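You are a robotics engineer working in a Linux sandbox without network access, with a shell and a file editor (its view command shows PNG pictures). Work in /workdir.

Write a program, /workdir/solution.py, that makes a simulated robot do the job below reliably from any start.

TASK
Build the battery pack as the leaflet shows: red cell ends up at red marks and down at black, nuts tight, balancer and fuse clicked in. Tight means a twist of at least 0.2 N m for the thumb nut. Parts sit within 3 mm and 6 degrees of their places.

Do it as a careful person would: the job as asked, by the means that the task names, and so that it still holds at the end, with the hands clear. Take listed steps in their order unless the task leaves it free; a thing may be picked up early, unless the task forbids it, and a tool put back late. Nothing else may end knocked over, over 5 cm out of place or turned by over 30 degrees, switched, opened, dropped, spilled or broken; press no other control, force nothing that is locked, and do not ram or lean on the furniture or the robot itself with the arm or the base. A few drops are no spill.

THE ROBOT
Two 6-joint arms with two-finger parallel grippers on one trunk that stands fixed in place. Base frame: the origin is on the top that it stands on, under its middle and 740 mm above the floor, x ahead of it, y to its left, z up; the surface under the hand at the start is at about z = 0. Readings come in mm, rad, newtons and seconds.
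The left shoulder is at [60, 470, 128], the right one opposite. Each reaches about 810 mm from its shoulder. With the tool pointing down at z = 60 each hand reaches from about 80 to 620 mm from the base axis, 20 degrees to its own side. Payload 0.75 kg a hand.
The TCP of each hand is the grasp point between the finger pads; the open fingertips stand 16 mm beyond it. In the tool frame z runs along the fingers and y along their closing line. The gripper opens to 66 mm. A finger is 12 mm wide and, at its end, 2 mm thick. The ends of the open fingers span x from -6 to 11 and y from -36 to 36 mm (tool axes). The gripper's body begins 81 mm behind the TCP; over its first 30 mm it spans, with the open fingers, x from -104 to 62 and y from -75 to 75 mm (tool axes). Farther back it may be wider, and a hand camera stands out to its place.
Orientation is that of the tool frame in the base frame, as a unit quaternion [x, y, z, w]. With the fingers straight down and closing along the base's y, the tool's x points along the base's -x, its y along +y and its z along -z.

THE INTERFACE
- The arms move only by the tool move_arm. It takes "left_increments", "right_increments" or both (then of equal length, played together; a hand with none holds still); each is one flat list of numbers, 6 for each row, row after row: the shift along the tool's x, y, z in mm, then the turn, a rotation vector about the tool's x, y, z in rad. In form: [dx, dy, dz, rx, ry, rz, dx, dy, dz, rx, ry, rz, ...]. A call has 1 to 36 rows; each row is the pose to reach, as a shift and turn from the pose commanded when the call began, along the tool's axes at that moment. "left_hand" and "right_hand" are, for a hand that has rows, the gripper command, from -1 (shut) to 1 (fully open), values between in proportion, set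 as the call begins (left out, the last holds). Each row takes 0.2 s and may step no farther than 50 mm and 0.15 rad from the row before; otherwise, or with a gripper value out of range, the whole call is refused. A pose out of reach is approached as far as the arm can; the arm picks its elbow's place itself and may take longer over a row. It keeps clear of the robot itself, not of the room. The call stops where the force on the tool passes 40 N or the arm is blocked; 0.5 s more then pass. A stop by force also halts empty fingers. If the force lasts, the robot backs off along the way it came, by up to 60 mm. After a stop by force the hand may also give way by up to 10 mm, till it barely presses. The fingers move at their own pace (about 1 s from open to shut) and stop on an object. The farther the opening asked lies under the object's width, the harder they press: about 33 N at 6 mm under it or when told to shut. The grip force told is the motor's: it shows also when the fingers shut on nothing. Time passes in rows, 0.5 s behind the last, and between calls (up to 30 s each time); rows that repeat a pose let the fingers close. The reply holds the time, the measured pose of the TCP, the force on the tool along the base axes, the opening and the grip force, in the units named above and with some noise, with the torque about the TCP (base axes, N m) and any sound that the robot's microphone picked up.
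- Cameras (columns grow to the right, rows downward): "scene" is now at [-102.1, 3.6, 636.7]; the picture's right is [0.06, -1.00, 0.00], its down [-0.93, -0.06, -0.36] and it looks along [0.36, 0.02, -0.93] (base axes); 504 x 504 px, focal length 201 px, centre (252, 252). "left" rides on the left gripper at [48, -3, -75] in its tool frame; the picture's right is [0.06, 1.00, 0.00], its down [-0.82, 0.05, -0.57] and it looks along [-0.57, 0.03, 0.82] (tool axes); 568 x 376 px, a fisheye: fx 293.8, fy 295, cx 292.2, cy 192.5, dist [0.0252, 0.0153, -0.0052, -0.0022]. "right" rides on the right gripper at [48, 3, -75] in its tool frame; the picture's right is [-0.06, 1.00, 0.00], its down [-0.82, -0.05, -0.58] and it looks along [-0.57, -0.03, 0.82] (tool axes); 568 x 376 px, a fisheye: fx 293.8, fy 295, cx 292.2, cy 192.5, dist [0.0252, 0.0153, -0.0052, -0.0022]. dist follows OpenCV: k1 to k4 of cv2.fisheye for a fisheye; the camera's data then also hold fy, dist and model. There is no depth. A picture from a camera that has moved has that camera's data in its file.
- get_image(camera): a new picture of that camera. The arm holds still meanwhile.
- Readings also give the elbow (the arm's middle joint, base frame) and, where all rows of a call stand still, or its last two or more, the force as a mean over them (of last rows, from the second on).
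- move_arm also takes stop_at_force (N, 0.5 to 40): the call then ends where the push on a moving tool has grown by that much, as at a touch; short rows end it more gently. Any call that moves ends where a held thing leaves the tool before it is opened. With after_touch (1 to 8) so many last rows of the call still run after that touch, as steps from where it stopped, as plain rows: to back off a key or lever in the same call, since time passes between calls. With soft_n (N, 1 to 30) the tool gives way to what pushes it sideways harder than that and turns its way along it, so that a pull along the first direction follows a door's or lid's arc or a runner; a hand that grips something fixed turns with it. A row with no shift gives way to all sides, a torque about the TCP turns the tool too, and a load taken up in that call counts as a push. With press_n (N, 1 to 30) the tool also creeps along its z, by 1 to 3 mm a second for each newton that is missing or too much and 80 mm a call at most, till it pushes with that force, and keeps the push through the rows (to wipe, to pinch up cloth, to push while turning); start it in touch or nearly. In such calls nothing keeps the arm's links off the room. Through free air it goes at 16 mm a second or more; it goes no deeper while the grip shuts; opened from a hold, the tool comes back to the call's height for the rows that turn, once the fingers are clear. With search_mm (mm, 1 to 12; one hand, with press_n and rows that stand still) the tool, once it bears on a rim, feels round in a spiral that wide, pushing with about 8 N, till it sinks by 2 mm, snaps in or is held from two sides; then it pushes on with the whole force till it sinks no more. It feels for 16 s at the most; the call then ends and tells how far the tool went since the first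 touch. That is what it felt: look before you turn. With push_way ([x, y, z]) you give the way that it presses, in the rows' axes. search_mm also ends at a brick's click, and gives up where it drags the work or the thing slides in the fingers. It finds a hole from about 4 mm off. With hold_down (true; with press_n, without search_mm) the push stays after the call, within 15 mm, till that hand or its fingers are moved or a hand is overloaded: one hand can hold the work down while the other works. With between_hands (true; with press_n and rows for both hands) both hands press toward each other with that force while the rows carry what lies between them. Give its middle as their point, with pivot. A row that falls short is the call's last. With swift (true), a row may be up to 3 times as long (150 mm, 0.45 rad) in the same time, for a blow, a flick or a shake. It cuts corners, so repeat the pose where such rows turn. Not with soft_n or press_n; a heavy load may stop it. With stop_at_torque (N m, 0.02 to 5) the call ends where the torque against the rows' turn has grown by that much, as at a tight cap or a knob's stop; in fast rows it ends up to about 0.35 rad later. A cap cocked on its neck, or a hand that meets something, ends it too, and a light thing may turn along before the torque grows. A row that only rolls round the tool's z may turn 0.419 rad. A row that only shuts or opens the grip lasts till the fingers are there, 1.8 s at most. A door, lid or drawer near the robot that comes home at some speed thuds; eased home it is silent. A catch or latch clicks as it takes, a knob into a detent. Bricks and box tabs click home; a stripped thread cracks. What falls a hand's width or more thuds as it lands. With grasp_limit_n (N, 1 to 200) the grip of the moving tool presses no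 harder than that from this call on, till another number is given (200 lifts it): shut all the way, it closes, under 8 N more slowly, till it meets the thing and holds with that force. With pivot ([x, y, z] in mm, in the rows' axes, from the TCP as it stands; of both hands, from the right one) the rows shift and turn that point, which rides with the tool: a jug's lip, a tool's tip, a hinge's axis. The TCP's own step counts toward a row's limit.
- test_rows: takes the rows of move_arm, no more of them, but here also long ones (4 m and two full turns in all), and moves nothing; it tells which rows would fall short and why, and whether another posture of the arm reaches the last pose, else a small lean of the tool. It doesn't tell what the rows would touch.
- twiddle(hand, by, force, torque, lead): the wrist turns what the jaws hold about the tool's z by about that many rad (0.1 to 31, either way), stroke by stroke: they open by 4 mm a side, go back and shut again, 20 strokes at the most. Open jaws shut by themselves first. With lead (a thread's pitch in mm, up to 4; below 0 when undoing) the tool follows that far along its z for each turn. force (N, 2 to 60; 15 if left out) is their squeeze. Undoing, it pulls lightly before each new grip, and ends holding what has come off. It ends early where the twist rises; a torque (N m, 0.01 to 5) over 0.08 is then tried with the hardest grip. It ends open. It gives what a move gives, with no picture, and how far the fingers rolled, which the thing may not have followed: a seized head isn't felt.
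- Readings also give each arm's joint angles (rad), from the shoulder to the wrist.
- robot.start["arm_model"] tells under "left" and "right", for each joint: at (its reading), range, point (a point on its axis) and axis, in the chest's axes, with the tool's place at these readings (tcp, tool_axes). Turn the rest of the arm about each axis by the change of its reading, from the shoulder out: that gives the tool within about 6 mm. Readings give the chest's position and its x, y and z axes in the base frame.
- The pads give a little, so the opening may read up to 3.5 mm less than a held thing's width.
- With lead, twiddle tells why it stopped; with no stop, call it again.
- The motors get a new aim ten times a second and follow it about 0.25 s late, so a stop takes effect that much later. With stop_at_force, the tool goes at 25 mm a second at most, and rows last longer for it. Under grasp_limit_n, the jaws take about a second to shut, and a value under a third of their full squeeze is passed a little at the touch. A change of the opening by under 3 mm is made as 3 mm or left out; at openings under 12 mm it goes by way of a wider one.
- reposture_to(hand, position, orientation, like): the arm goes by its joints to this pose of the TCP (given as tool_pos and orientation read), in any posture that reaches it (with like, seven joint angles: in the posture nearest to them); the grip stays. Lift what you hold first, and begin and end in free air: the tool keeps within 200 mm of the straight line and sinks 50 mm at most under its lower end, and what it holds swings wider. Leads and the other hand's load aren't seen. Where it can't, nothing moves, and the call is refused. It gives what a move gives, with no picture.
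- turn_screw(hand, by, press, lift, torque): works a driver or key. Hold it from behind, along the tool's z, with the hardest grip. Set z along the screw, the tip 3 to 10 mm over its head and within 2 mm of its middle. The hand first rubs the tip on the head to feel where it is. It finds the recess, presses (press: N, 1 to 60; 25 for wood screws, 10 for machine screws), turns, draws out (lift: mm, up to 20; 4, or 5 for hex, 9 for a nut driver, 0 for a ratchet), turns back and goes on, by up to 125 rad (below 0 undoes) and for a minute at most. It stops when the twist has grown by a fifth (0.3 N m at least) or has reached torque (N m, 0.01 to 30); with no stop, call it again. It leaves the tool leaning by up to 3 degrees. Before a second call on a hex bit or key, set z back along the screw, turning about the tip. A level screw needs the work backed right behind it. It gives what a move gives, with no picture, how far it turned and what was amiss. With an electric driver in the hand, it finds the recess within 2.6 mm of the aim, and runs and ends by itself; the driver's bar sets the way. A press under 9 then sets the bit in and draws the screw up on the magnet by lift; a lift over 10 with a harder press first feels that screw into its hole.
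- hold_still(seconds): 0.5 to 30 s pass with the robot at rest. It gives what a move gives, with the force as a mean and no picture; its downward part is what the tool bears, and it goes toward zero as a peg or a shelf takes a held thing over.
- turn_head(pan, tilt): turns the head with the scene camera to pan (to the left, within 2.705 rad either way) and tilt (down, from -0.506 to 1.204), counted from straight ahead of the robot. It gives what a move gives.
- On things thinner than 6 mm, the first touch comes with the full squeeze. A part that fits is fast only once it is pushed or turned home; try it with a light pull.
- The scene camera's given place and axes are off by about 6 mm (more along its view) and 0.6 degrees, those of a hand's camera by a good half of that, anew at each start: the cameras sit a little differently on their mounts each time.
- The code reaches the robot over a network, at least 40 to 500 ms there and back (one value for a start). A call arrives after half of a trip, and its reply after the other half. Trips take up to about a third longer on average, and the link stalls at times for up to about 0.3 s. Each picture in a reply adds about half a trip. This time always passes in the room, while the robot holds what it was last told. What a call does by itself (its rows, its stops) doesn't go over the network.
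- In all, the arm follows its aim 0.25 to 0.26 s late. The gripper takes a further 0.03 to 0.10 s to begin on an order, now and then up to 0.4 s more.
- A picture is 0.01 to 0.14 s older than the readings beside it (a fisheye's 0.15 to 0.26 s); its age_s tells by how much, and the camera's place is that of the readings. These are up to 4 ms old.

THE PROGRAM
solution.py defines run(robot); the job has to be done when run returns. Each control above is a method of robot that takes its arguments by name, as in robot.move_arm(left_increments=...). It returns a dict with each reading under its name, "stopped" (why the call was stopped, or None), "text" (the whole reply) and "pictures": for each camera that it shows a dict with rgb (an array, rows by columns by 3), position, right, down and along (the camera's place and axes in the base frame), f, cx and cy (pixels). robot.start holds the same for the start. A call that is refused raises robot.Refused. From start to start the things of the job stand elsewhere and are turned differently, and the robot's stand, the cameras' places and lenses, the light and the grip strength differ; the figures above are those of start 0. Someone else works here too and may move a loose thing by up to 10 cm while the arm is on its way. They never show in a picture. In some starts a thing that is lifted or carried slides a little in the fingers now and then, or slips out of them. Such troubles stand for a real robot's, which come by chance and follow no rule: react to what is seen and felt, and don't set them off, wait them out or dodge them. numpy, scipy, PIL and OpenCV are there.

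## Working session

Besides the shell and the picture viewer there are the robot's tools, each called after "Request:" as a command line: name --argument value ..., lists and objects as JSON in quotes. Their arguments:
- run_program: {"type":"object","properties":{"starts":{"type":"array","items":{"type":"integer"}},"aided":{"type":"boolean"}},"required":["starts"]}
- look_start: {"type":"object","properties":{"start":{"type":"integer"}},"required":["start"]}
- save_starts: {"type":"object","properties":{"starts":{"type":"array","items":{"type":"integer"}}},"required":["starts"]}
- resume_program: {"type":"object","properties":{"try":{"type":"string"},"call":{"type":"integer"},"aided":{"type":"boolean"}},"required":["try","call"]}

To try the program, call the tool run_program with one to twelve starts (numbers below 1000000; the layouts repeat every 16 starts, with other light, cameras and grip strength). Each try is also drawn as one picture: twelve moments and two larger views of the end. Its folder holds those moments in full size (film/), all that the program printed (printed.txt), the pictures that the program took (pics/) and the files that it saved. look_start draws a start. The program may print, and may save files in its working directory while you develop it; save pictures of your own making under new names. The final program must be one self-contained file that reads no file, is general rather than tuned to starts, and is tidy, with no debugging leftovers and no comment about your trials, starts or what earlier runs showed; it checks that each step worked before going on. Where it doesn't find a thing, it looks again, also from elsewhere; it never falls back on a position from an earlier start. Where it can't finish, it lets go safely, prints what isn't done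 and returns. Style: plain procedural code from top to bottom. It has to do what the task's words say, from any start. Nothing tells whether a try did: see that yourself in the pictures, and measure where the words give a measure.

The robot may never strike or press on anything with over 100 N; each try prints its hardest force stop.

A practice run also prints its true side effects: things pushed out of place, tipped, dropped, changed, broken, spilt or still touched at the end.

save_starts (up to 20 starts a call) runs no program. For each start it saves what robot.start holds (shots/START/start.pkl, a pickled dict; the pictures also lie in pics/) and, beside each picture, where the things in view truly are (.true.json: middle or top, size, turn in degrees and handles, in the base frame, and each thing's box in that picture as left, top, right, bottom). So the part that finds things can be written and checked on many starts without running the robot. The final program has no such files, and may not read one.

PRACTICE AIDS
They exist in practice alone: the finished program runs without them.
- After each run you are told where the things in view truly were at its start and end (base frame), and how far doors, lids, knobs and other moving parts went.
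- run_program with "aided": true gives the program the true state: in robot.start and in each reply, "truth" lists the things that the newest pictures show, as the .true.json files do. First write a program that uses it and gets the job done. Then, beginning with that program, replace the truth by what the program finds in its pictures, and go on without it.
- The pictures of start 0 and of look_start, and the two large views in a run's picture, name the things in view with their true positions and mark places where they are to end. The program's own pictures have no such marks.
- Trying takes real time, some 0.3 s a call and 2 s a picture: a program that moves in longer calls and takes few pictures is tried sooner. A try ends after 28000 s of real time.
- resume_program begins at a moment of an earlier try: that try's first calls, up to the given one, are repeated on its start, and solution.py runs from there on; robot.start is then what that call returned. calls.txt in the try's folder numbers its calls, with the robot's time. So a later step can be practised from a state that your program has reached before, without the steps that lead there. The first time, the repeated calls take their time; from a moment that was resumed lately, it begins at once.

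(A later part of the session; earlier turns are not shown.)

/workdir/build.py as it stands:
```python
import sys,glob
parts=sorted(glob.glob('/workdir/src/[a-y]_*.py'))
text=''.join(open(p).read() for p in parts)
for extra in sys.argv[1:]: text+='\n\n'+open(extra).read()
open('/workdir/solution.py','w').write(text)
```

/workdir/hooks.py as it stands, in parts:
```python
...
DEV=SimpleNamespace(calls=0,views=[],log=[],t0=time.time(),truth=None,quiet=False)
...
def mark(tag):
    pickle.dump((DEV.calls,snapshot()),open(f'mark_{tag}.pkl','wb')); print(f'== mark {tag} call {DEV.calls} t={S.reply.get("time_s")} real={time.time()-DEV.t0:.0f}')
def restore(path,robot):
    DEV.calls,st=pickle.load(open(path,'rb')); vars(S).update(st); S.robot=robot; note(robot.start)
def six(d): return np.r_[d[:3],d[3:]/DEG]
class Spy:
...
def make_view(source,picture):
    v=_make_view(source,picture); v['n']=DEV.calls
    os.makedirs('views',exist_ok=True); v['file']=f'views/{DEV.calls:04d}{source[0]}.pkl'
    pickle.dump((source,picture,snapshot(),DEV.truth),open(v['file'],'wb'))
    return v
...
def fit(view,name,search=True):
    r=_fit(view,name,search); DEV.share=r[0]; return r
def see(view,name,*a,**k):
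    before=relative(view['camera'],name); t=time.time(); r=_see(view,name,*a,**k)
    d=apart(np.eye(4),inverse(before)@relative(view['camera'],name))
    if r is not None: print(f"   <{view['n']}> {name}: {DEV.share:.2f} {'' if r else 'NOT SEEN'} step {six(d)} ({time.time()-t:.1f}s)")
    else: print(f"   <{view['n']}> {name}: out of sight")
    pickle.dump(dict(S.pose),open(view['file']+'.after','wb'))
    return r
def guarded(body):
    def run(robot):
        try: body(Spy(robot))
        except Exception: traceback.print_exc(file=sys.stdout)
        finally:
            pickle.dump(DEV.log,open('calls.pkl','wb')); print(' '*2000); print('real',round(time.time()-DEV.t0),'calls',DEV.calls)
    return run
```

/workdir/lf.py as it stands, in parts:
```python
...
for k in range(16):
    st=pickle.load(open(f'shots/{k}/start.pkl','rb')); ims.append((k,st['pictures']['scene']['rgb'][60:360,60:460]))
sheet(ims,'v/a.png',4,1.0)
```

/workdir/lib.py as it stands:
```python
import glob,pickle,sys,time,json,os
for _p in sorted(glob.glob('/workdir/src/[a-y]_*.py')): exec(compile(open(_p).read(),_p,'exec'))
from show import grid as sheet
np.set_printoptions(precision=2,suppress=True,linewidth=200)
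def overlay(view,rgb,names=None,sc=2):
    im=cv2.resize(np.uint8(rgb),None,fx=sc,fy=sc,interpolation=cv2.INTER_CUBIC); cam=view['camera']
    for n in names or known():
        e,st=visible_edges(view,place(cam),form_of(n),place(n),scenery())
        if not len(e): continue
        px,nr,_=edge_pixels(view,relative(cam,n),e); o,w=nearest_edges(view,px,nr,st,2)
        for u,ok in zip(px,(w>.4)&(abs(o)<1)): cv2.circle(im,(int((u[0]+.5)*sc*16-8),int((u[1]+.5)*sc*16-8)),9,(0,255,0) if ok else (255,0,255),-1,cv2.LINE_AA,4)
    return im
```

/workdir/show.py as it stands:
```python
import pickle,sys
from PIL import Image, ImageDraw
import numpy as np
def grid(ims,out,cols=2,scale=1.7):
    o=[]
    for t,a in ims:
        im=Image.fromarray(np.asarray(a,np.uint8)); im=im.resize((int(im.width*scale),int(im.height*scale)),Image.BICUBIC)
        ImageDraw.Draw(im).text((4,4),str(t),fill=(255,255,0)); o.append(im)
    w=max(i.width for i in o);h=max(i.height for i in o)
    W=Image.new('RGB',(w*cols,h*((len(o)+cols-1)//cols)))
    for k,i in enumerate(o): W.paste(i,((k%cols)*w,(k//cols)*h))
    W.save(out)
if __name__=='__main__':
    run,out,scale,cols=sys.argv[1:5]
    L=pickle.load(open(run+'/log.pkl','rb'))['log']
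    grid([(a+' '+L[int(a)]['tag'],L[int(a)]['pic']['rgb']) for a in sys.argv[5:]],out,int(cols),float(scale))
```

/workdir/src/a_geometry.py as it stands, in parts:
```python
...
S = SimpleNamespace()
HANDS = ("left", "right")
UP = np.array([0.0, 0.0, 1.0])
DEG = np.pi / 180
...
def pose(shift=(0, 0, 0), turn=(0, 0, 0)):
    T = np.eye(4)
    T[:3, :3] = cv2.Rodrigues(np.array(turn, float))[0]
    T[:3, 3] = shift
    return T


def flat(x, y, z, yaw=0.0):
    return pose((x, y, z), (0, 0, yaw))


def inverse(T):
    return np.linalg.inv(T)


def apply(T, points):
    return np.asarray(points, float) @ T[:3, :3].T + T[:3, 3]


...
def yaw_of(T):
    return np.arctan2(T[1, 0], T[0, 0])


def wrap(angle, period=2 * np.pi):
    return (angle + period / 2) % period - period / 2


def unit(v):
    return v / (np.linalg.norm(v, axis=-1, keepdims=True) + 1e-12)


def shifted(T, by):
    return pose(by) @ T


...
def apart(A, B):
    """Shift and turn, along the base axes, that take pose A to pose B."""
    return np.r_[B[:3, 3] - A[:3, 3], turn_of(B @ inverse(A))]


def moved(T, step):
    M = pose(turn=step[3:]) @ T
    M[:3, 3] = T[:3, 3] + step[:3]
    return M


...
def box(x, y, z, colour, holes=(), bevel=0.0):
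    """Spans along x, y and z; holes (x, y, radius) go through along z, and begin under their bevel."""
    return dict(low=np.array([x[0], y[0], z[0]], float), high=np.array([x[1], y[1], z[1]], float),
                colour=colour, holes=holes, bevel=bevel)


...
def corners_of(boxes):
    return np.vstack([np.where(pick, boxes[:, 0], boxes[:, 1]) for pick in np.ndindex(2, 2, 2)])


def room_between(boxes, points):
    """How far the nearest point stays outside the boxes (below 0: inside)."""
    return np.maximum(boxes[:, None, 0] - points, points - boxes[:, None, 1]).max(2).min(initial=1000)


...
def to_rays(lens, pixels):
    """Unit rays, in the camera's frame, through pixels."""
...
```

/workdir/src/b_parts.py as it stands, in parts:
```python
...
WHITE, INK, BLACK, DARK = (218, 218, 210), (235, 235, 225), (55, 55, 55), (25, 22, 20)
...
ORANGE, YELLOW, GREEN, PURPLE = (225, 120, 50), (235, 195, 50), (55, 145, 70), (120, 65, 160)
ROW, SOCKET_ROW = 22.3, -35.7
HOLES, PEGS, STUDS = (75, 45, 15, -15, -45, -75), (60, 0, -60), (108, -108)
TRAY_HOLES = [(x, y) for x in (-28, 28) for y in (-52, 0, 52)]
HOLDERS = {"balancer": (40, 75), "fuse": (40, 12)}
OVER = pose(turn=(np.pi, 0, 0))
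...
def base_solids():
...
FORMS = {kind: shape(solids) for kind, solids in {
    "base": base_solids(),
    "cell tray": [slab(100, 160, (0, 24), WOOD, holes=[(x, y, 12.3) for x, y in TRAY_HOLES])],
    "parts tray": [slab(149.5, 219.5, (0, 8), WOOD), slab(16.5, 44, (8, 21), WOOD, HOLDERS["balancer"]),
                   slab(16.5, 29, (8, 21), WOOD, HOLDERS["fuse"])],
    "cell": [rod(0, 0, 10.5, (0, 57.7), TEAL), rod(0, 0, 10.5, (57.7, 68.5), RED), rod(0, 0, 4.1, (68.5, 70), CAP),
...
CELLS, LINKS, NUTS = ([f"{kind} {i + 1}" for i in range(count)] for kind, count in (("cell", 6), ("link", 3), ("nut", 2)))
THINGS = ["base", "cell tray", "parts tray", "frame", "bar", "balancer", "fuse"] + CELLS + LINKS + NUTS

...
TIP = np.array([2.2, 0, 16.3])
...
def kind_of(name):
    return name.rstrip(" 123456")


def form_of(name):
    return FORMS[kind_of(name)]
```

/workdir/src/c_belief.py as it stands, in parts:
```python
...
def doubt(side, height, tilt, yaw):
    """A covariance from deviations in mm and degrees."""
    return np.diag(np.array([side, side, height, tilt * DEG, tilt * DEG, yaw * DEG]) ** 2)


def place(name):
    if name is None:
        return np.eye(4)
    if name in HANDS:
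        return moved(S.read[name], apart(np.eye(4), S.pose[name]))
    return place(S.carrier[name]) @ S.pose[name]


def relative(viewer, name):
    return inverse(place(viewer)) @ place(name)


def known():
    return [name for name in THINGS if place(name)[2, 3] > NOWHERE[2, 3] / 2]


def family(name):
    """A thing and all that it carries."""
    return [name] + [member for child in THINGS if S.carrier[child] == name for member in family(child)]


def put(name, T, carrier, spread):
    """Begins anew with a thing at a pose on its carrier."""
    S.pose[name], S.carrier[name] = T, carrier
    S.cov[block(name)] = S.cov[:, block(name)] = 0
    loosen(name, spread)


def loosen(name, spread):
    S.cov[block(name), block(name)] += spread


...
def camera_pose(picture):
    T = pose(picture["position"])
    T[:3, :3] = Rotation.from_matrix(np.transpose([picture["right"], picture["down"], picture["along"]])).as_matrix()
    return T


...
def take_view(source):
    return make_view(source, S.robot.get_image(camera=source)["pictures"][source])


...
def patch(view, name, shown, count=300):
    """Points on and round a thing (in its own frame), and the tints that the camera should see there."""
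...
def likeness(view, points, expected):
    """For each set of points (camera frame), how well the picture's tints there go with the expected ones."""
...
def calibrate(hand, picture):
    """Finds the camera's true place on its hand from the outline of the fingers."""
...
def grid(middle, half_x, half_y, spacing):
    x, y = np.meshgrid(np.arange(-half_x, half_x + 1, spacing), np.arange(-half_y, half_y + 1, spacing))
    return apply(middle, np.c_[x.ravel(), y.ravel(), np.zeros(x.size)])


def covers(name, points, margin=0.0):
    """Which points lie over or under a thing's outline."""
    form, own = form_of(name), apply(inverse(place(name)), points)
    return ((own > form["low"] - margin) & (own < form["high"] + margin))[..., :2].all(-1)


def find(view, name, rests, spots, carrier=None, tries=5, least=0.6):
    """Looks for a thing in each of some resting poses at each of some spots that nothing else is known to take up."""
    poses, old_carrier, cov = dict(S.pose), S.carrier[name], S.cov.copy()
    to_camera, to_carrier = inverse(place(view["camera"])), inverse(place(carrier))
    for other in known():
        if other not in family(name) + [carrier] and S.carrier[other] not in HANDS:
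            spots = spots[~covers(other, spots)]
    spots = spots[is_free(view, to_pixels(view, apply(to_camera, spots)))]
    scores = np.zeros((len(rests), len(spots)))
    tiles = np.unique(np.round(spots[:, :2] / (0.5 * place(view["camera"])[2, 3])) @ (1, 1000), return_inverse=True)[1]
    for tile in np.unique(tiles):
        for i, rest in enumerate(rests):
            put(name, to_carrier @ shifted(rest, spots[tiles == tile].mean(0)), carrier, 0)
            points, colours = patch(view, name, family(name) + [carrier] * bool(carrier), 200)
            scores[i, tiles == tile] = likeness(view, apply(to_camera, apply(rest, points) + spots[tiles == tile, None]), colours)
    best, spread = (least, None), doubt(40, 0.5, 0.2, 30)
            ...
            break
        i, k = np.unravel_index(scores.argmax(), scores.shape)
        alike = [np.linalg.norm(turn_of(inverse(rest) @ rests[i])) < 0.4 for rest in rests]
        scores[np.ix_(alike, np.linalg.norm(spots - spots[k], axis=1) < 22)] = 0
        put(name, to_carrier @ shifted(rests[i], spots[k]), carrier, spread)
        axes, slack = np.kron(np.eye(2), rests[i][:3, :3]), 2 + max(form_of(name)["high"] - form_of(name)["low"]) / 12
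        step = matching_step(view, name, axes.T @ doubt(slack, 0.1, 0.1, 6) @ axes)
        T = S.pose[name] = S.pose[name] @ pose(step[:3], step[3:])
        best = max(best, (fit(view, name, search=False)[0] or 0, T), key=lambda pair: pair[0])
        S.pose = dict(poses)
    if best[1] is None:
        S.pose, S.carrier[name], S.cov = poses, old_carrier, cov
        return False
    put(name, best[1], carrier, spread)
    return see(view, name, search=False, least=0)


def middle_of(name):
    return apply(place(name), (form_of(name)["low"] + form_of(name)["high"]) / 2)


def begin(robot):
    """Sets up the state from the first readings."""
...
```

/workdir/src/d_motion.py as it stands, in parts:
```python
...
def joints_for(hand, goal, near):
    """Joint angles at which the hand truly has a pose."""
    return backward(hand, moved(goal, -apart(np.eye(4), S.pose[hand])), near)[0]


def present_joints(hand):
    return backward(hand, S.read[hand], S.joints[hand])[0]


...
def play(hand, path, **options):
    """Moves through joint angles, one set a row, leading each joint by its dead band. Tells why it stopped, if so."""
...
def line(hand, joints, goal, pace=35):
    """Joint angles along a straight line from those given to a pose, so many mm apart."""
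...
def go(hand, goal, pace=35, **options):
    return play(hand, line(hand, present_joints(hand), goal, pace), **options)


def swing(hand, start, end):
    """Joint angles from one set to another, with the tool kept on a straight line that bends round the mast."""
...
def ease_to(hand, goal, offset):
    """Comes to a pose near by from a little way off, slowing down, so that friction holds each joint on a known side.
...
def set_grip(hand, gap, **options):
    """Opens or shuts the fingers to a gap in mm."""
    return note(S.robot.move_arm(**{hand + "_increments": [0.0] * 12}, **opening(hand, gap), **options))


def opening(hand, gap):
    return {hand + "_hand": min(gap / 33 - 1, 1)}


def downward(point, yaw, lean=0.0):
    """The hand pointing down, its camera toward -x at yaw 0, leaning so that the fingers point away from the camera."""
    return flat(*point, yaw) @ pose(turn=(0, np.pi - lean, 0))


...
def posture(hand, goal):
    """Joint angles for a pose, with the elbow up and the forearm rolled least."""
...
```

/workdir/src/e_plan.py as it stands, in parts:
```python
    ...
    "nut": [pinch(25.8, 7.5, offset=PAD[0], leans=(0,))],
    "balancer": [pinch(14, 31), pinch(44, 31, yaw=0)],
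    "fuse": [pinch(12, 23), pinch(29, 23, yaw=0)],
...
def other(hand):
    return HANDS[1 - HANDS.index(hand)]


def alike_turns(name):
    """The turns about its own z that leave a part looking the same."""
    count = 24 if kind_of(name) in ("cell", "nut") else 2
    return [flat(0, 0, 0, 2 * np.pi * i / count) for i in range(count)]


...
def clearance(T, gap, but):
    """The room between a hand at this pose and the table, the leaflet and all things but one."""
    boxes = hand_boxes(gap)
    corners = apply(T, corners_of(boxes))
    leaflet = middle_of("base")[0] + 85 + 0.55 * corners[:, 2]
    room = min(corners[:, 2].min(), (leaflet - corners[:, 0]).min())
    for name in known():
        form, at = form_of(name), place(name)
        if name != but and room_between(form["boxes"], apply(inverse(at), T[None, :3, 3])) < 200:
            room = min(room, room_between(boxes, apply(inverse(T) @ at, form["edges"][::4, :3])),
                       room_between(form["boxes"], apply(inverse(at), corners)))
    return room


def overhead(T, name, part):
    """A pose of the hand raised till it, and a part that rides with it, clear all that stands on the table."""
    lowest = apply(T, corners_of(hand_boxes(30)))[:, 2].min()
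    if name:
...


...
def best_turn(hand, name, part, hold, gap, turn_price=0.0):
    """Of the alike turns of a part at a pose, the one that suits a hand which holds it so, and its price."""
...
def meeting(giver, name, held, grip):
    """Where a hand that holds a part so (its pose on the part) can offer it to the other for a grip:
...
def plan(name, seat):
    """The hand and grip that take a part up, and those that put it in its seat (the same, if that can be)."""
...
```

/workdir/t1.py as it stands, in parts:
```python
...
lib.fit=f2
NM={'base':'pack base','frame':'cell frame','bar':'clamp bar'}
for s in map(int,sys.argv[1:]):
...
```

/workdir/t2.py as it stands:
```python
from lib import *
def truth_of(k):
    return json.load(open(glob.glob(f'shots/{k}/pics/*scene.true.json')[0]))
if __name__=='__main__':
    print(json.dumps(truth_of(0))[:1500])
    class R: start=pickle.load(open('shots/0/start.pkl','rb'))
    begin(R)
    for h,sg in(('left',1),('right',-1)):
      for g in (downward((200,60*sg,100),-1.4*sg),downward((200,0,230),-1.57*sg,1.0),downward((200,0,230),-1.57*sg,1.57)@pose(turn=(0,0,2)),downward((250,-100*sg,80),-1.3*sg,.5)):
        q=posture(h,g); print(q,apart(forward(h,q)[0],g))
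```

```bash
cd /workdir && cat > src/f_job.py <<'E'


# ---------------------------------------------------------------- looking and getting about

def load_of(hand):
    return next((name for name in THINGS if S.carrier[name] == hand), None)


def travel(hand, goal, **options):
    """Goes up, across and down to a pose."""
    load = load_of(hand)
    rise, above = (overhead(T, load, T @ S.pose[load or hand]) for T in (place(hand), goal))
    end = joints_for(hand, above, posture(hand, above))
    path = line(hand, present_joints(hand), rise)
    path += path[-1:] + swing(hand, path[-1], end)
    path += path[-1:] + line(hand, end, goal)
    return play(hand, path, **options)


def park(hand):
    """Takes a hand out of the middle."""
    side = np.sign(S.arm[hand].points[0, 1])
    if side * place(hand)[1, 3] < 300:
        travel(hand, downward((230, side * 380, 200), 0))


def view_from_above(hand, point, height, yaw):
    T = downward((0, 0, 0), yaw, -14 * DEG)
    travel(hand, shifted(T, point + height * UP - apply(T, S.pose[hand + " camera"][:3, 3])), **opening(hand, 66))
    return take_view(hand)


def settle_in_fingers(name, side, turn):
    """A held thing may have slid between the pads, or turned about them."""
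    A = np.eye(6)
    A[:3, 3:] = np.cross(np.eye(3), S.pose[name][:3, 3] - PAD).T
    loosen(name, A @ np.diag(np.array([side, 0.1 * side, side, 0.15 * turn * DEG, turn * DEG, 0.15 * turn * DEG]) ** 2) @ A.T)


def survey():
    for hand in HANDS:
        calibrate(hand, S.robot.start["pictures"][hand])
    view = make_view("scene", S.robot.start["pictures"]["scene"])
    for cell, hole in zip(CELLS, TRAY_HOLES):
        put(cell, flat(*hole, 5), "cell tray", doubt(1, 0.3, 1, 1))
    for name in ("bar", "parts tray", "base", "cell tray", "frame"):
        find(view, name, [flat(0, 0, 0, yaw * DEG) for yaw in range(-45, 46, 9)], grid(flat(130, 0, 0), 180, 420, 12), least=0.5)
    T = place("parts tray")
    for name, at in HOLDERS.items():
        put(name, flat(*at, 10), "parts tray", doubt(1, 0.5, 1, 1))
    view = view_from_above("right", T[:3, 3], 330, yaw_of(T))
    for name in ("parts tray", "base", "bar", "balancer", "fuse"):
        see(view, name)
    T = place("parts tray")
    spots, yaws = grid(T @ pose((0, 0, 8)), 66, 102, 6), [flat(0, 0, 0, yaw_of(T) + a * DEG) for a in (0, -30, 30)]
    for name in LINKS + NUTS:
        find(view, name, yaws, spots, "parts tray")
    T = place("cell tray")
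    view = view_from_above("left", T[:3, 3], 300, yaw_of(T))
    for name in ("cell tray", "base", "frame"):
        see(view, name)
    for cell, hole in zip(CELLS, TRAY_HOLES):
        ways, scores = (flat(*hole, 5), flat(*hole, 75) @ OVER), []
        for T in ways:
            put(cell, T, "cell tray", 0)
            points, colours = patch(view, cell, known())
            scores.append(likeness(view, apply(relative(view["camera"], cell), points)[None], colours)[0])
        put(cell, ways[np.argmax(scores)], "cell tray", doubt(1, 0.3, 1, 1))
    for cell in CELLS:
        see(view, cell)


# ---------------------------------------------------------------- taking, handing over and placing

def span(name, T):
    """The lowest and the highest z of a thing at a pose."""
    z = apply(T, corners_of(form_of(name)["boxes"]))[:, 2]
    return z.min(), z.max()


def look_at(hand, name):
    view = take_view(hand)
    if S.carrier[name] in THINGS:
        see(view, S.carrier[name])
    return see(view, name)


def shut_on(hand, name, grip):
    """Shuts the fingers; they draw the thing to their middle. Tells whether it is between them."""
    set_grip(hand, 0)
    if not grip.width - 4.5 < S.gap[hand] < grip.width + 2:
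        return False
    T = relative(hand, name)
    nearest = min((inverse(turn @ grip.hand) for turn in alike_turns(name)), key=lambda M: np.linalg.norm(apart(M, T)[3:]))
    step = apart(pose(PAD), T @ inverse(nearest) @ pose(PAD)) * (1, 0, 1, 0, 1, 0)
    put(name, moved(pose(PAD), step) @ pose(-PAD) @ nearest, hand, doubt(0.4, 0.4, 0.4, 0.4))
    settle_in_fingers(name, 1, 2)
    return True


def take_up(name, way):
    hand, grip = way.hand, way.grip
    hold = inverse(place(name)) @ way.part @ grip.hand
    depth = span(name, place(name))[1] - apply(way.part @ grip.hand, TIP)[2] + 6
    park(other(hand))
    travel(hand, shifted(place(name) @ hold, (depth + 40) * UP), **opening(hand, grip.width + 16))
    if not look_at(hand, name):
        return False
    go(hand, shifted(place(name) @ hold, depth * UP), pace=15)
    look_at(hand, name)
    go(hand, shifted(place(name) @ hold, depth * UP))
    go(hand, place(name) @ hold, pace=6, stop_at_force=15)
    print("grip miss", six(apart(place(hand), place(name) @ hold)))
    if not shut_on(hand, name, grip):
        return False
    go(hand, shifted(place(hand), 25 * UP), pace=8)
    return S.gap[hand] > grip.width - 5


def hand_over(name, first, second):
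    giver, taker = first.hand, second.hand
    _, offer, take = meeting(giver, name, inverse(S.pose[name]), second.grip)
    hold = inverse(offer @ S.pose[name]) @ take
    travel(giver, offer)
    settle_in_fingers(name, 2, 4)
    see(take_view(giver), name)
    travel(taker, place(name) @ hold @ pose((0, 0, -70)), **opening(taker, 60))
    for back in (30, 0):
        if not see(take_view(taker), name):
            return False
        go(taker, place(name) @ hold @ pose((0, 0, -back)), pace=10)
    see(take_view(taker), name)
    print("take miss", six(apart(place(taker), place(name) @ hold)))
    go(taker, place(name) @ hold)
    if not shut_on(taker, name, second.grip):
        return False
    set_grip(giver, 50)
    go(giver, place(giver) @ pose((0, 0, -70)), pace=15)
    park(giver)
    return True


def aim(hand, name, seat, lift):
    """The hand's pose that has the held part so far over its seat."""
    return shifted(place("base") @ seat, lift * UP) @ inverse(S.pose[name])


def offsets(name, seat):
    """Where the lower corners of a part are, from where they belong."""
    corners = corners_of(form_of(name)["boxes"][:1])
    corners = corners[apply(seat, corners)[:, 2] < apply(seat, corners)[:, 2].mean()]
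    return apply(relative("base", name), corners) - apply(seat, corners)


def line_up(hand, name, seat, lift, within):
    offset = np.zeros(6)
    for attempt in range(6):
        miss = np.linalg.norm(offsets(name, seat)[:, :2], axis=1).max()
        print("line up", miss.round(2), six(apart(place(hand), aim(hand, name, seat, lift))))
        if miss < within * (1 + 0.15 * attempt):
            return
        offset += 0.5 * ease_to(hand, aim(hand, name, seat, lift), offset)


def look_at_work(hand, name, side=0.3, turn=0.5):
    settle_in_fingers(name, side, turn)
    view = take_view(hand)
    return see(view, "base"), see(view, name)


ENTRY = {"cell": (17, 1.2), "frame": (46, 0.7), "link": (7, 0.6), "bar": (15, 0.7), "nut": (5, 0.6),
         "balancer": (12, 0.6), "fuse": (12, 0.6)}


def bring_over(hand, name, seat, grip):
    seat = inverse(place("base")) @ best_turn(hand, name, place("base") @ seat, inverse(S.pose[name]), grip.width + 6,
                                              turn_price=len(alike_turns(name)) == 2)[1]
    entry, within = ENTRY[kind_of(name)]
    travel(hand, aim(hand, name, seat, entry + 30))
    look_at_work(hand, name, 2, 4)
    go(hand, aim(hand, name, seat, entry + 6), pace=10)
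    look_at_work(hand, name)
    line_up(hand, name, seat, entry + 6, within)
    return seat


def let_go(hand, name, seat, grip):
    set_grip(hand, grip.width + 8)
    put(name, seat, "base", doubt(1, 1.5, 1.5, 1.5))
    go(hand, shifted(place(hand), 45 * UP), pace=12)
    look_at(hand, name)
    print("seated", six(apart(seat, S.pose[name])))


STEPS = ([("cell", flat(ROW, y, 15)) for y in HOLES[::2]] + [("cell", flat(ROW, y, 85) @ OVER) for y in HOLES[1::2]]
         + [("frame", flat(ROW, 0, 68))] + [("link", flat(ROW, y, 85)) for y in PEGS] + [("bar", flat(ROW, 0, 99))]
         + [("nut", flat(ROW, y, 109)) for y in STUDS]
         + [("balancer", flat(SOCKET_ROW, 55, 10)), ("fuse", flat(SOCKET_ROW, -55, 10))])


def next_part(kind, seat):
    """Of the loose parts of a kind, the nearest one that stands the right way up, if any does."""
    loose = [name for name in THINGS if kind_of(name) == kind and S.carrier[name] != "base"]
    return min(loose, key=lambda name: np.linalg.norm(middle_of(name) - middle_of("base")) - 1000 * place(name)[2, 2] * seat[2, 2])
E
cat > t3.py <<'E'
from lib import *
from t2 import truth_of
KN={'pack base':'base','cell frame':'frame','clamp bar':'bar','balancer module':'balancer','fuse':'fuse','round cell':'cell','cell link':'link','thumb nut':'nut'}
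def setup(k):
    class R: start=pickle.load(open(f'shots/{k}/start.pkl','rb'))
    begin(R); cnt={}
    for t in truth_of(k)['things']:
        if t['name'] not in KN: continue
        kind=KN[t['name']]; cnt[kind]=cnt.get(kind,0)+1; n=kind+(f' {cnt[kind]}' if kind in('cell','link','nut') else '')
        T=flat(*t['centre'][:2],t['foot_top_z'][0],(t['yaw']+90)*DEG)
        if t['tilt']>90: T=flat(0,0,70)@T@OVER
        put(n,T,None,0)
if __name__=='__main__':
  for k in map(int,sys.argv[1:]):
    setup(k); t=time.time(); out=[]
    for kind,seat in STEPS:
        n=next_part(kind,seat); a,b=plan(n,seat)
        d=lambda w:'-' if w is None else f"{w.hand[0]}{w.grip.width:.0f}/{w.grip.price*12:.0f}"
        s=kind[:3]+':'+d(a)+('' if a is b else '>'+d(b))
        if b:
            pr,T=best_turn(b.hand,n,place('base')@seat,b.grip.hand,b.grip.width+6); H=T@b.grip.hand
            s+=f"[{wrap(yaw_of(H)+np.pi-yaw_of(place('base')))/DEG:.0f} {pr:.1f}]"
        out.append(s); put(n,seat,'base',0)
    print(k,' '.join(out),round(time.time()-t,1))
E
OMP_NUM_THREADS=1 python3 t3.py 0 1 2 3 4 5 6 7 8 9 10 11 12 13 14 15
```

```text
0 cel:l21/0[-75 0.0] cel:l21/0[-75 0.0] cel:l21/0[-75 0.0] cel:l21/0[-90 0.0] cel:l21/0[-90 0.0] cel:l21/0>r21/0[90 0.0] fra:l32/0[-90 0.0] lin:r16/24[90 0.1] lin:r16/0[90 0.8] lin:r16/0[90 0.0] bar:r32/12[90 0.1] nut:r26/0>- nut:r26/0[60 0.0] bal:r14/12[90 0.4] fus:r12/0[90 0.1] 7.6
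1 cel:l21/0[-75 0.1] cel:l21/0[-45 0.0] cel:l21/0[-45 0.0] cel:l21/0[-90 0.1] cel:l21/0[-90 0.1] cel:l21/0>r21/0[90 0.0] fra:l32/0[-90 0.1] lin:l16/24[-90 0.5] lin:r16/12[90 1.2] lin:r16/0[90 0.2] bar:r32/12[90 1.5] nut:r26/0>- nut:r26/0[90 0.0] bal:l14/24[90 1.5] fus:r29/0[-180 0.3] 8.8
2 cel:l21/0[-75 0.0] cel:l21/0[-75 0.0] cel:l21/0[-75 0.0] cel:l21/0[-90 0.0] cel:l21/0[-90 0.0] cel:l21/0>r21/0[90 0.0] fra:l32/0[-90 0.0] lin:r16/24[90 0.1] lin:r16/12[90 0.1] lin:r16/0[90 0.0] bar:r32/12[90 0.1] nut:r26/0>- nut:r26/0[60 0.0] bal:r14/24[90 0.4] fus:r12/0[90 0.1] 8.7
3 cel:l21/0[-75 0.0] cel:l21/0[-60 0.0] cel:l21/0[-75 0.0] cel:l21/0[-90 0.0] cel:l21/0[-90 0.0] cel:l21/0>r21/0[90 0.0] fra:l32/0[-90 0.0] lin:l16/36[-90 0.6] lin:r16/12[90 1.0] lin:r16/0[90 0.1] bar:r32/12[90 1.3] nut:- nut:- bal:r14/12>- fus:- 12.6
4 cel:l21/0[-75 0.0] cel:l21/0[-60 0.0] cel:l21/0[-60 0.0] cel:l21/0[-90 0.0] cel:l21/0[-90 0.0] cel:l21/0>r21/0[90 0.0] fra:l32/0[-90 0.0] lin:r16/12[90 0.0] lin:r16/0[90 0.0] lin:r16/0[90 0.0] bar:r32/0[90 0.0] nut:- nut:r26/0[75 0.0] bal:r14/12[90 0.3] fus:r12/0[90 0.0] 8.1
5 cel:l21/0[-75 0.0] cel:l21/0[-75 0.0] cel:l21/0[-75 0.0] cel:l21/0[-90 0.0] cel:l21/0[-90 0.0] cel:l21/0>r21/0[90 0.0] fra:l32/0[-90 0.0] lin:r16/12[90 0.1] lin:r16/0[90 0.0] lin:r16/0[90 0.0] bar:r32/0[90 0.0] nut:- nut:- bal:r44/12[0 0.4] fus:- 9.6
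6 cel:l21/0[-75 0.0] cel:l21/0[-60 0.0] cel:l21/0[-60 0.0] cel:l21/0[-90 0.0] cel:l21/0[-90 0.0] cel:l21/0>r21/0[90 0.0] fra:l32/0[-90 0.0] lin:l16/24[-90 0.3] lin:r16/12[90 0.9] lin:r16/0[90 0.0] bar:r32/12[90 1.2] nut:r26/0>- nut:r26/0[75 0.0] bal:r14/24[90 0.4] fus:r12/0[90 0.0] 7.5
7 cel:l21/0[-75 0.0] cel:l21/0[-75 0.0] cel:l21/0[-75 0.0] cel:l21/0[-90 0.0] cel:l21/0[-90 0.0] cel:l21/0>r21/0[90 0.1] fra:l32/0[-90 0.0] lin:r16/24[90 0.2] lin:r16/12[90 0.1] lin:r16/0[90 0.1] bar:r32/12[90 0.1] nut:r26/0>- nut:r26/0[45 0.0] bal:r14/12[90 0.4] fus:r12/0[90 0.1] 6.6
8 cel:l21/0[-75 0.0] cel:l21/0[-75 0.0] cel:l21/12[-75 0.0] cel:l21/0[-90 0.0] cel:l21/12[-90 0.1] cel:l21/0>r21/0[90 0.0] fra:l32/0[-90 0.0] lin:r16/0[90 1.1] lin:r16/0[90 0.0] lin:r16/0[90 0.0] bar:r32/0[90 0.0] nut:- nut:r26/0[60 0.0] bal:r14/0[90 0.3] fus:r12/0[90 0.1] 6.8
9 cel:l21/0[-75 0.0] cel:l21/0[-60 0.0] cel:l21/0[150 0.9] cel:l21/0[-90 0.0] cel:l21/0[-90 0.0] cel:l21/0>r21/0[90 0.0] fra:l32/0[-90 0.0] lin:r16/12[90 0.0] lin:r16/0[90 0.0] lin:r16/0[90 0.0] bar:r32/0[90 0.0] nut:- nut:r26/0[60 0.0] bal:r44/12[-180 0.5] fus:r29/0[0 0.3] 7.9
10 cel:l21/0[-75 0.0] cel:l21/0[-60 0.0] cel:l21/0[-75 0.0] cel:l21/0[-90 0.0] cel:l21/0[-90 0.0] cel:l21/0>r21/0[90 0.0] fra:l32/0[-90 0.0] lin:r16/24[90 0.1] lin:r16/12[90 0.1] lin:r16/0[90 0.0] bar:r32/12[90 0.1] nut:- nut:r26/0[60 0.0] bal:r14/24[90 0.4] fus:r12/0[90 0.1] 9.1
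11 cel:l21/0[-75 0.0] cel:l21/0[-75 0.0] cel:- cel:- cel:l21/0[-90 0.0] cel:- fra:l32/0[-90 0.0] lin:r16/0[90 1.2] lin:r16/0[90 0.0] lin:r16/0[90 0.0] bar:r32/0[90 0.0] nut:- nut:- bal:r44/0[0 0.3] fus:- 19.0
12 cel:l21/0[-75 0.0] cel:l21/0[-75 0.0] cel:l21/12[-75 0.0] cel:l21/0[-90 0.0] cel:l21/12[-90 0.0] cel:l21/0>r21/0[90 0.0] fra:l32/0[-90 0.0] lin:r16/0[90 0.0] lin:r16/0[90 0.0] lin:r16/0[90 0.0] bar:r32/0[90 0.0] nut:- nut:r26/0[60 0.0] bal:r14/0[90 0.3] fus:r29/0[0 0.2] 8.1
13 cel:l21/0[-75 0.0] cel:l21/0[-60 0.0] cel:- cel:- cel:l21/0[-90 0.0] cel:- fra:l32/0[-90 0.0] lin:r16/24[90 0.1] lin:r16/12[90 0.0] lin:r16/0[90 0.0] bar:r32/12[90 0.0] nut:r26/0>- nut:r26/0[75 0.0] bal:r14/24[90 0.4] fus:r12/0[90 0.1] 16.7
14 cel:l21/0[-75 0.0] cel:l21/0[-75 0.0] cel:l21/12[-75 0.0] cel:l21/0[-90 0.0] cel:l21/12[-90 0.0] cel:l21/0>r21/0[90 0.1] fra:l32/0[-90 0.0] lin:r16/0[90 0.0] lin:r16/0[90 0.0] lin:r16/0[90 0.1] bar:r32/0[90 0.0] nut:- nut:r26/0[60 0.0] bal:r14/0[90 0.3] fus:r12/0[90 0.1] 8.7
15 cel:l21/0[-75 0.0] cel:l21/0[-75 0.0] cel:l21/0[-75 0.0] cel:l21/0[-90 0.0] cel:l21/0[-90 0.0] cel:l21/12>r21/0[90 0.0] fra:l32/0[-90 0.0] lin:r16/12[90 0.1] lin:r16/0[90 0.0] lin:r16/0[90 0.0] bar:r32/0[90 0.0] nut:- nut:- bal:r44/36[-180 0.6] fus:- 10.9
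```

```bash
cd /workdir && export OMP_NUM_THREADS=1 && cat > lf.py <<'E'
from lib import *
ims=[]
for k in (0,5,10,2):
    st=pickle.load(open(f'shots/{k}/start.pkl','rb')); im=cv2.resize(st['pictures']['scene']['rgb'][70:230,170:410],None,fx=3,fy=3,interpolation=cv2.INTER_CUBIC)
    for x in range(180,410,20): cv2.putText(im,str(x),((x-170)*3-8,475),0,.35,(255,0,0)); cv2.line(im,((x-170)*3,460),((x-170)*3,466),(255,0,0))
    ims.append((k,im))
sheet(ims,'v/a.png',2,1)
E
python3 lf.py
```

```text
(no output)
```

View /workdir/v/a.png

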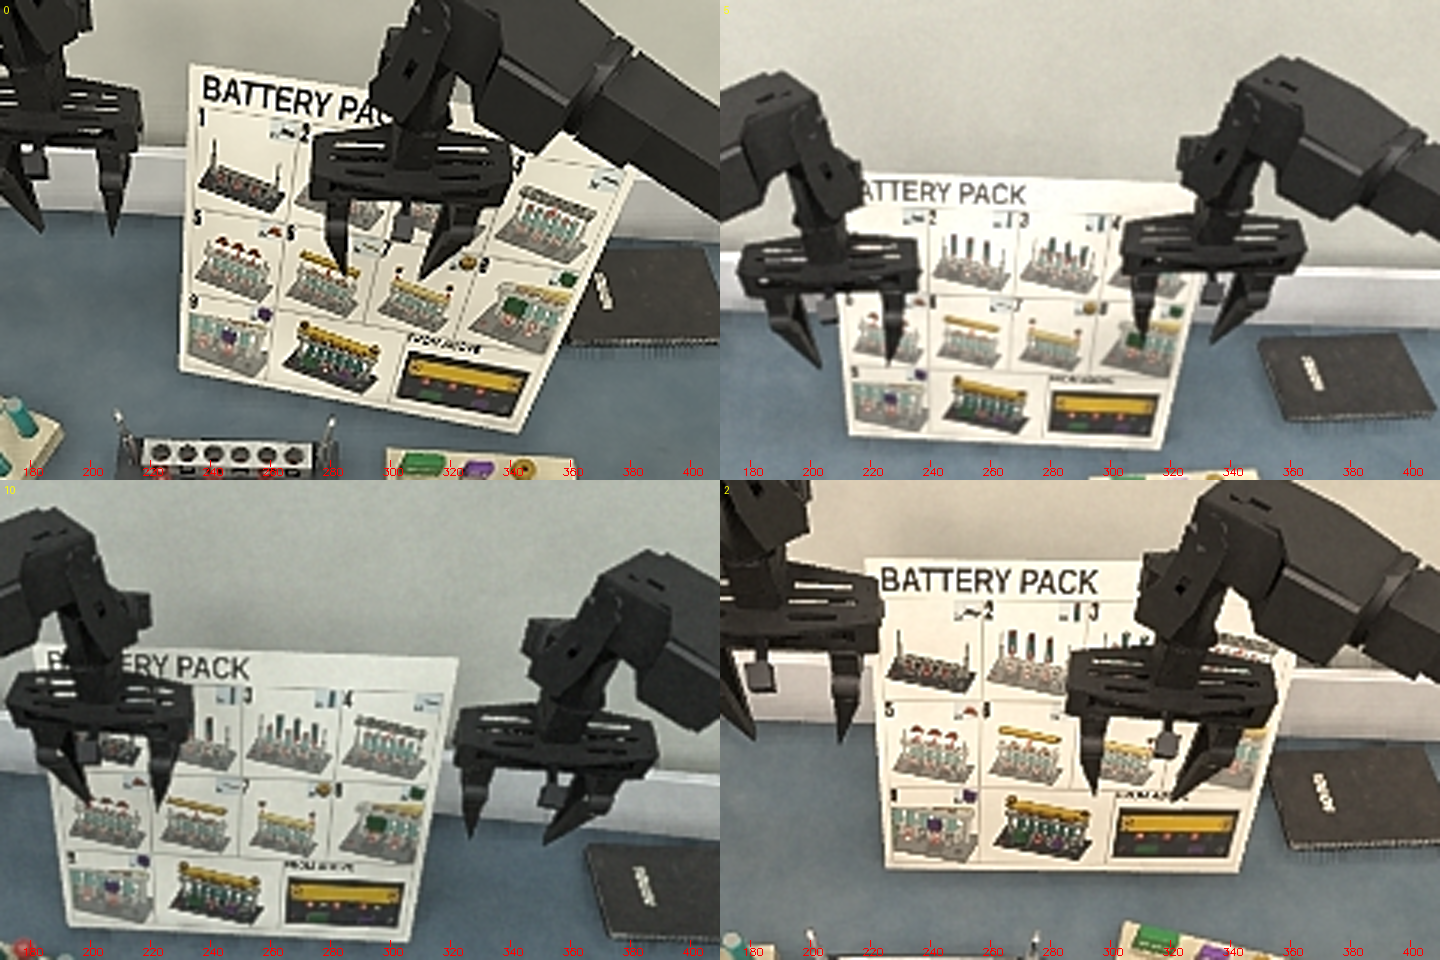

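```bash
cd /workdir && export OMP_NUM_THREADS=1 && cat > lf2.py <<'E'
from lib import *
for k,bl,br,t,left in((0,(178,368),(519,435),(191,63),1),(10,(66,446),(409,462),(460,178),0),(2,(166,390),(519,394),(144,79),1),(5,(129,435),(442,450),None,0)):
    pic=pickle.load(open(f'shots/{k}/start.pkl','rb'))['pictures']['scene']; C=camera_pose(pic)
    ray=lambda p:C[:3,:3]@to_rays(pic,[(np.array(p)+.5)/3-.5+(170,70)])[0]
    a,b=[C[:3,3]-ray(p)*C[2,3]/ray(p)[2] for p in(bl,br)]; u=unit(b-a); print(k,a,b,np.linalg.norm(b-a))
    if t:
        o=a if left else b; r=ray(t); P=C[:3,3]+r*((o-C[:3,3])@u)/(r@u); d=P-o; print('  top',d,np.linalg.norm(d),np.degrees(np.arctan2(np.hypot(*d[:2]),d[2])))
E
python3 lf2.py
```

```text
0 [382.98 120.62   0.  ] [ 310.32 -305.17    0.  ] 431.9471848119733
  top [147.92 -25.24 267.73] 306.91766782979363 29.270014338508695
10 [368.72 294.11   0.  ] [ 397.59 -134.64    0.  ] 429.72061187651263
  top [149.68  10.08 266.26] 305.61600761494367 29.3974279589168
2 [371.33 115.23   0.  ] [ 381.97 -302.33    0.  ] 417.694530004649
  top [148.76   3.79 260.69] 300.17077843553676 29.718594981328064
5 [383.15 188.14   0.  ] [ 379.13 -241.66    0.  ] 429.81527936549776
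```

```bash
cd /workdir && export OMP_NUM_THREADS=1 && python3 - <<'E'
p='src/b_parts.py'; s=open(p).read()
s=s.replace('''    "base": base_solids(),
''','''    "base": base_solids(),
    "leaflet": [box((0, 302), (-213, 213), (-2, 0), INK), box((13, 72), (-198, -48), (0, 0.1), BLACK),
                box((44, 63), (-192, -54), (0, 0.2), YELLOW)],
''')
s=s.replace('THINGS = ["base", ','THINGS = ["base", "leaflet", ')
open(p,'w').write(s)
p='src/e_plan.py'; s=open(p).read()
s=s.replace('''    leaflet = middle_of("base")[0] + 85 + 0.55 * corners[:, 2]
    room = min(corners[:, 2].min(), (leaflet - corners[:, 0]).min())
''','''    room = corners[:, 2].min()
''').replace("the table, the leaflet and all","the table and all")
s=s.replace('''            room = min(room, room_between(boxes, apply(inverse(T) @ at, form["edges"][::4, :3])),
                       room_between(form["boxes"], apply(inverse(at), corners)))
''','''            margin = 25 * (name == "leaflet")
            room = min(room, room_between(boxes, apply(inverse(T) @ at, form["edges"][::4, :3])) - margin,
                       room_between(form["boxes"], apply(inverse(at), corners)) - margin)
''')
open(p,'w').write(s)
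p='src/f_job.py'; s=open(p).read()
s=s.replace('''    T = place("parts tray")
    for name, at in HOLDERS''','''    find(view, "leaflet", [flat(0, 0, 0, yaw * DEG) @ pose(turn=(0, -60 * DEG, 0)) for yaw in range(-18, 19, 6)],
         grid(flat(380, 0, 0), 100, 260, 15), least=0.25)
    T = place("parts tray")
    for name, at in HOLDERS''')
open(p,'w').write(s)
E
cat > t4.py <<'E'
from t3 import *
ims=[]
for k in range(16):
    setup(k); st=S.robot.start; v=make_view('scene',st['pictures']['scene']); t=time.time()
    r=find(v, "leaflet", [flat(0, 0, 0, yaw * DEG) @ pose(turn=(0, -60 * DEG, 0)) for yaw in range(-18, 19, 6)], grid(flat(380, 0, 0), 100, 260, 15), least=0.25)
    print(k,r,place('leaflet')[:3,3],round(yaw_of(place('leaflet'))/DEG),round(fit(v,'leaflet',False)[0] or 0,2),round(time.time()-t,1))
    ims.append((k,overlay(v,st['pictures']['scene']['rgb'],['leaflet'],sc=1.3)[50:330,130:560]))
sheet(ims,'v/a.png',4,1)
E
python3 t4.py
```

```text
0 True [337.34 -97.94   0.04] -8 0.76 2.1
1 True [396.09 104.95  -0.03] 8 0.69 2.2
2 True [ 390.98 -103.05   -0.03] 3 0.76 1.8
3 True [387.1   65.98   0.  ] 1 0.77 1.8
4 True [360.98  39.32  -0.05] 1 0.72 1.8
5 True [378.29 -34.1    0.04] 1 0.79 1.7
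6 True [398.86  37.55  -0.06] 7 0.71 1.8
7 True [393.16  61.77  -0.  ] -8 0.74 2.1
8 True [408.4   21.81   0.02] 7 0.72 1.8
9 True [391.59 -77.98  -0.05] -3 0.82 1.7
10 True [383.57  70.32   0.04] 5 0.87 0.6
11 True [365.38 -84.09   0.08] -1 0.73 1.8
12 True [418.8    8.8    0.01] -3 0.73 1.7
13 True [351.79  32.46  -0.  ] 0 0.77 1.8
14 True [ 348.48 -139.82   -0.  ] 5 0.75 2.1
15 True [ 380.03 -140.62    0.06] 2 0.8 1.8
```

View /workdir/v/a.png

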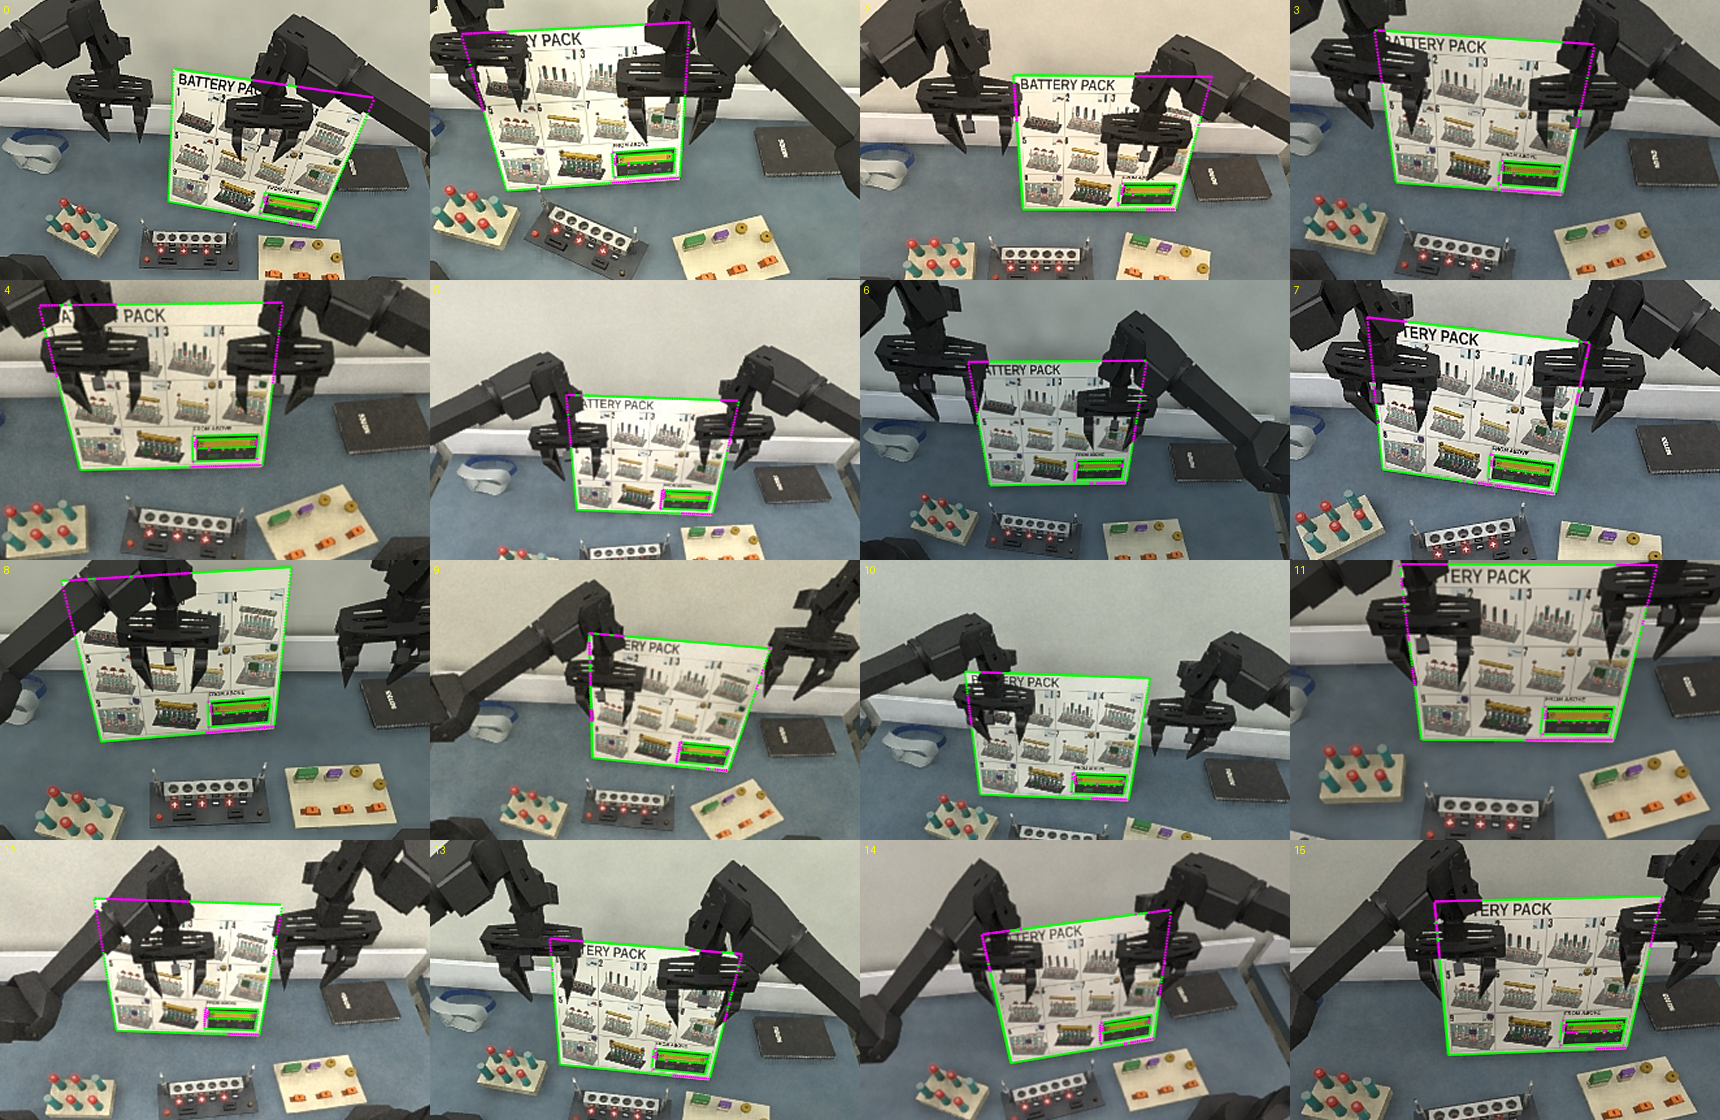

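```bash
cd /workdir && export OMP_NUM_THREADS=1 && python3 - <<'E'
p='src/c_belief.py'; s=open(p).read()
s=s.replace('''        best = max(best, (fit(view, name, search=False)[0] or 0, T), key=lambda pair: pair[0])
''','''        if not any(covers(other, middle_of(name)) for other in others if kind_of(other) == kind_of(name)):
            best = max(best, (fit(view, name, search=False)[0] or 0, T), key=lambda pair: pair[0])
''')
s=s.replace('''    for other in known():
        if other not in family(name) + [carrier] and S.carrier[other] not in HANDS:
            spots = spots[~covers(other, spots)]
''','''    others = [other for other in known() if other not in family(name) + [carrier] and S.carrier[other] not in HANDS]
    for other in others:
        spots = spots[~covers(other, spots)]
''')
open(p,'w').write(s)
p='src/f_job.py'; s=open(p).read()
s=s.replace("least=0.25","least=0.5")
open(p,'w').write(s)
p='hooks.py'; s=open(p).read()
s=s.replace('''def six(d)''','''def resume(run,tag,robot):
    """restores the mark whose readings match this start"""
    for path in glob.glob(f'/workdir/runs/{run}_start*/mark_{tag}.pkl'):
        st=pickle.load(open(path,'rb'))[1]
        if all(np.linalg.norm(st['read'][h][:3,3]-robot.start[h+'_tool_pos'])<1.5 for h in HANDS): print('resumed',path); return restore(path,robot)
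    raise SystemExit('no mark')
def six(d)''')
s=s.replace("pickle.dump(DEV.log,open('calls.pkl','wb')); print(' '*2000); print('real',round(time.time()-DEV.t0),'calls',DEV.calls)","pickle.dump(DEV.log,open('calls.pkl','wb')); print('\\n'*2100); print('real',round(time.time()-DEV.t0),'calls',DEV.calls)")
open(p,'w').write(s)
E
cat > exp3.py <<'E'
def step(i):
    kind,seat=STEPS[i]
    name=next_part(kind,seat); a,b=plan(name,seat); print('---',i,name,a.hand,a.grip.width,a.grip.price,b.hand,b.grip.price)
    if not take_up(name,a): print('FAILED take'); return
    if a is not b and not hand_over(name,a,b): print('FAILED handover'); return
    h=b.hand
    seat=bring_over(h,name,seat,b.grip)
    for k in range(3):
        go(h,aim(h,name,seat,-2),pace=5,stop_at_force=12)
        look_at_work(h,name,1,3); o=offsets(name,seat); print('offsets',o.ravel())
        if o[:,2].max()<3.5: break
        go(h,shifted(place(h),(ENTRY[kind][0]+6-o[:,2].min())*UP),pace=8); look_at_work(h,name,1,3)
        go(h,aim(h,name,seat,ENTRY[kind][0]+6));look_at_work(h,name);line_up(h,name,seat,ENTRY[kind][0]+6,.5)
    else: print('FAILED insert'); return
    let_go(h,name,seat,b.grip); mark(i); return True
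def body(robot):
    begin(robot); survey(); mark('survey')
    for i in range(11):
        if not step(i): break
run=guarded(body)
E
python3 build.py hooks.py exp3.py
```

```text
(no output)
```

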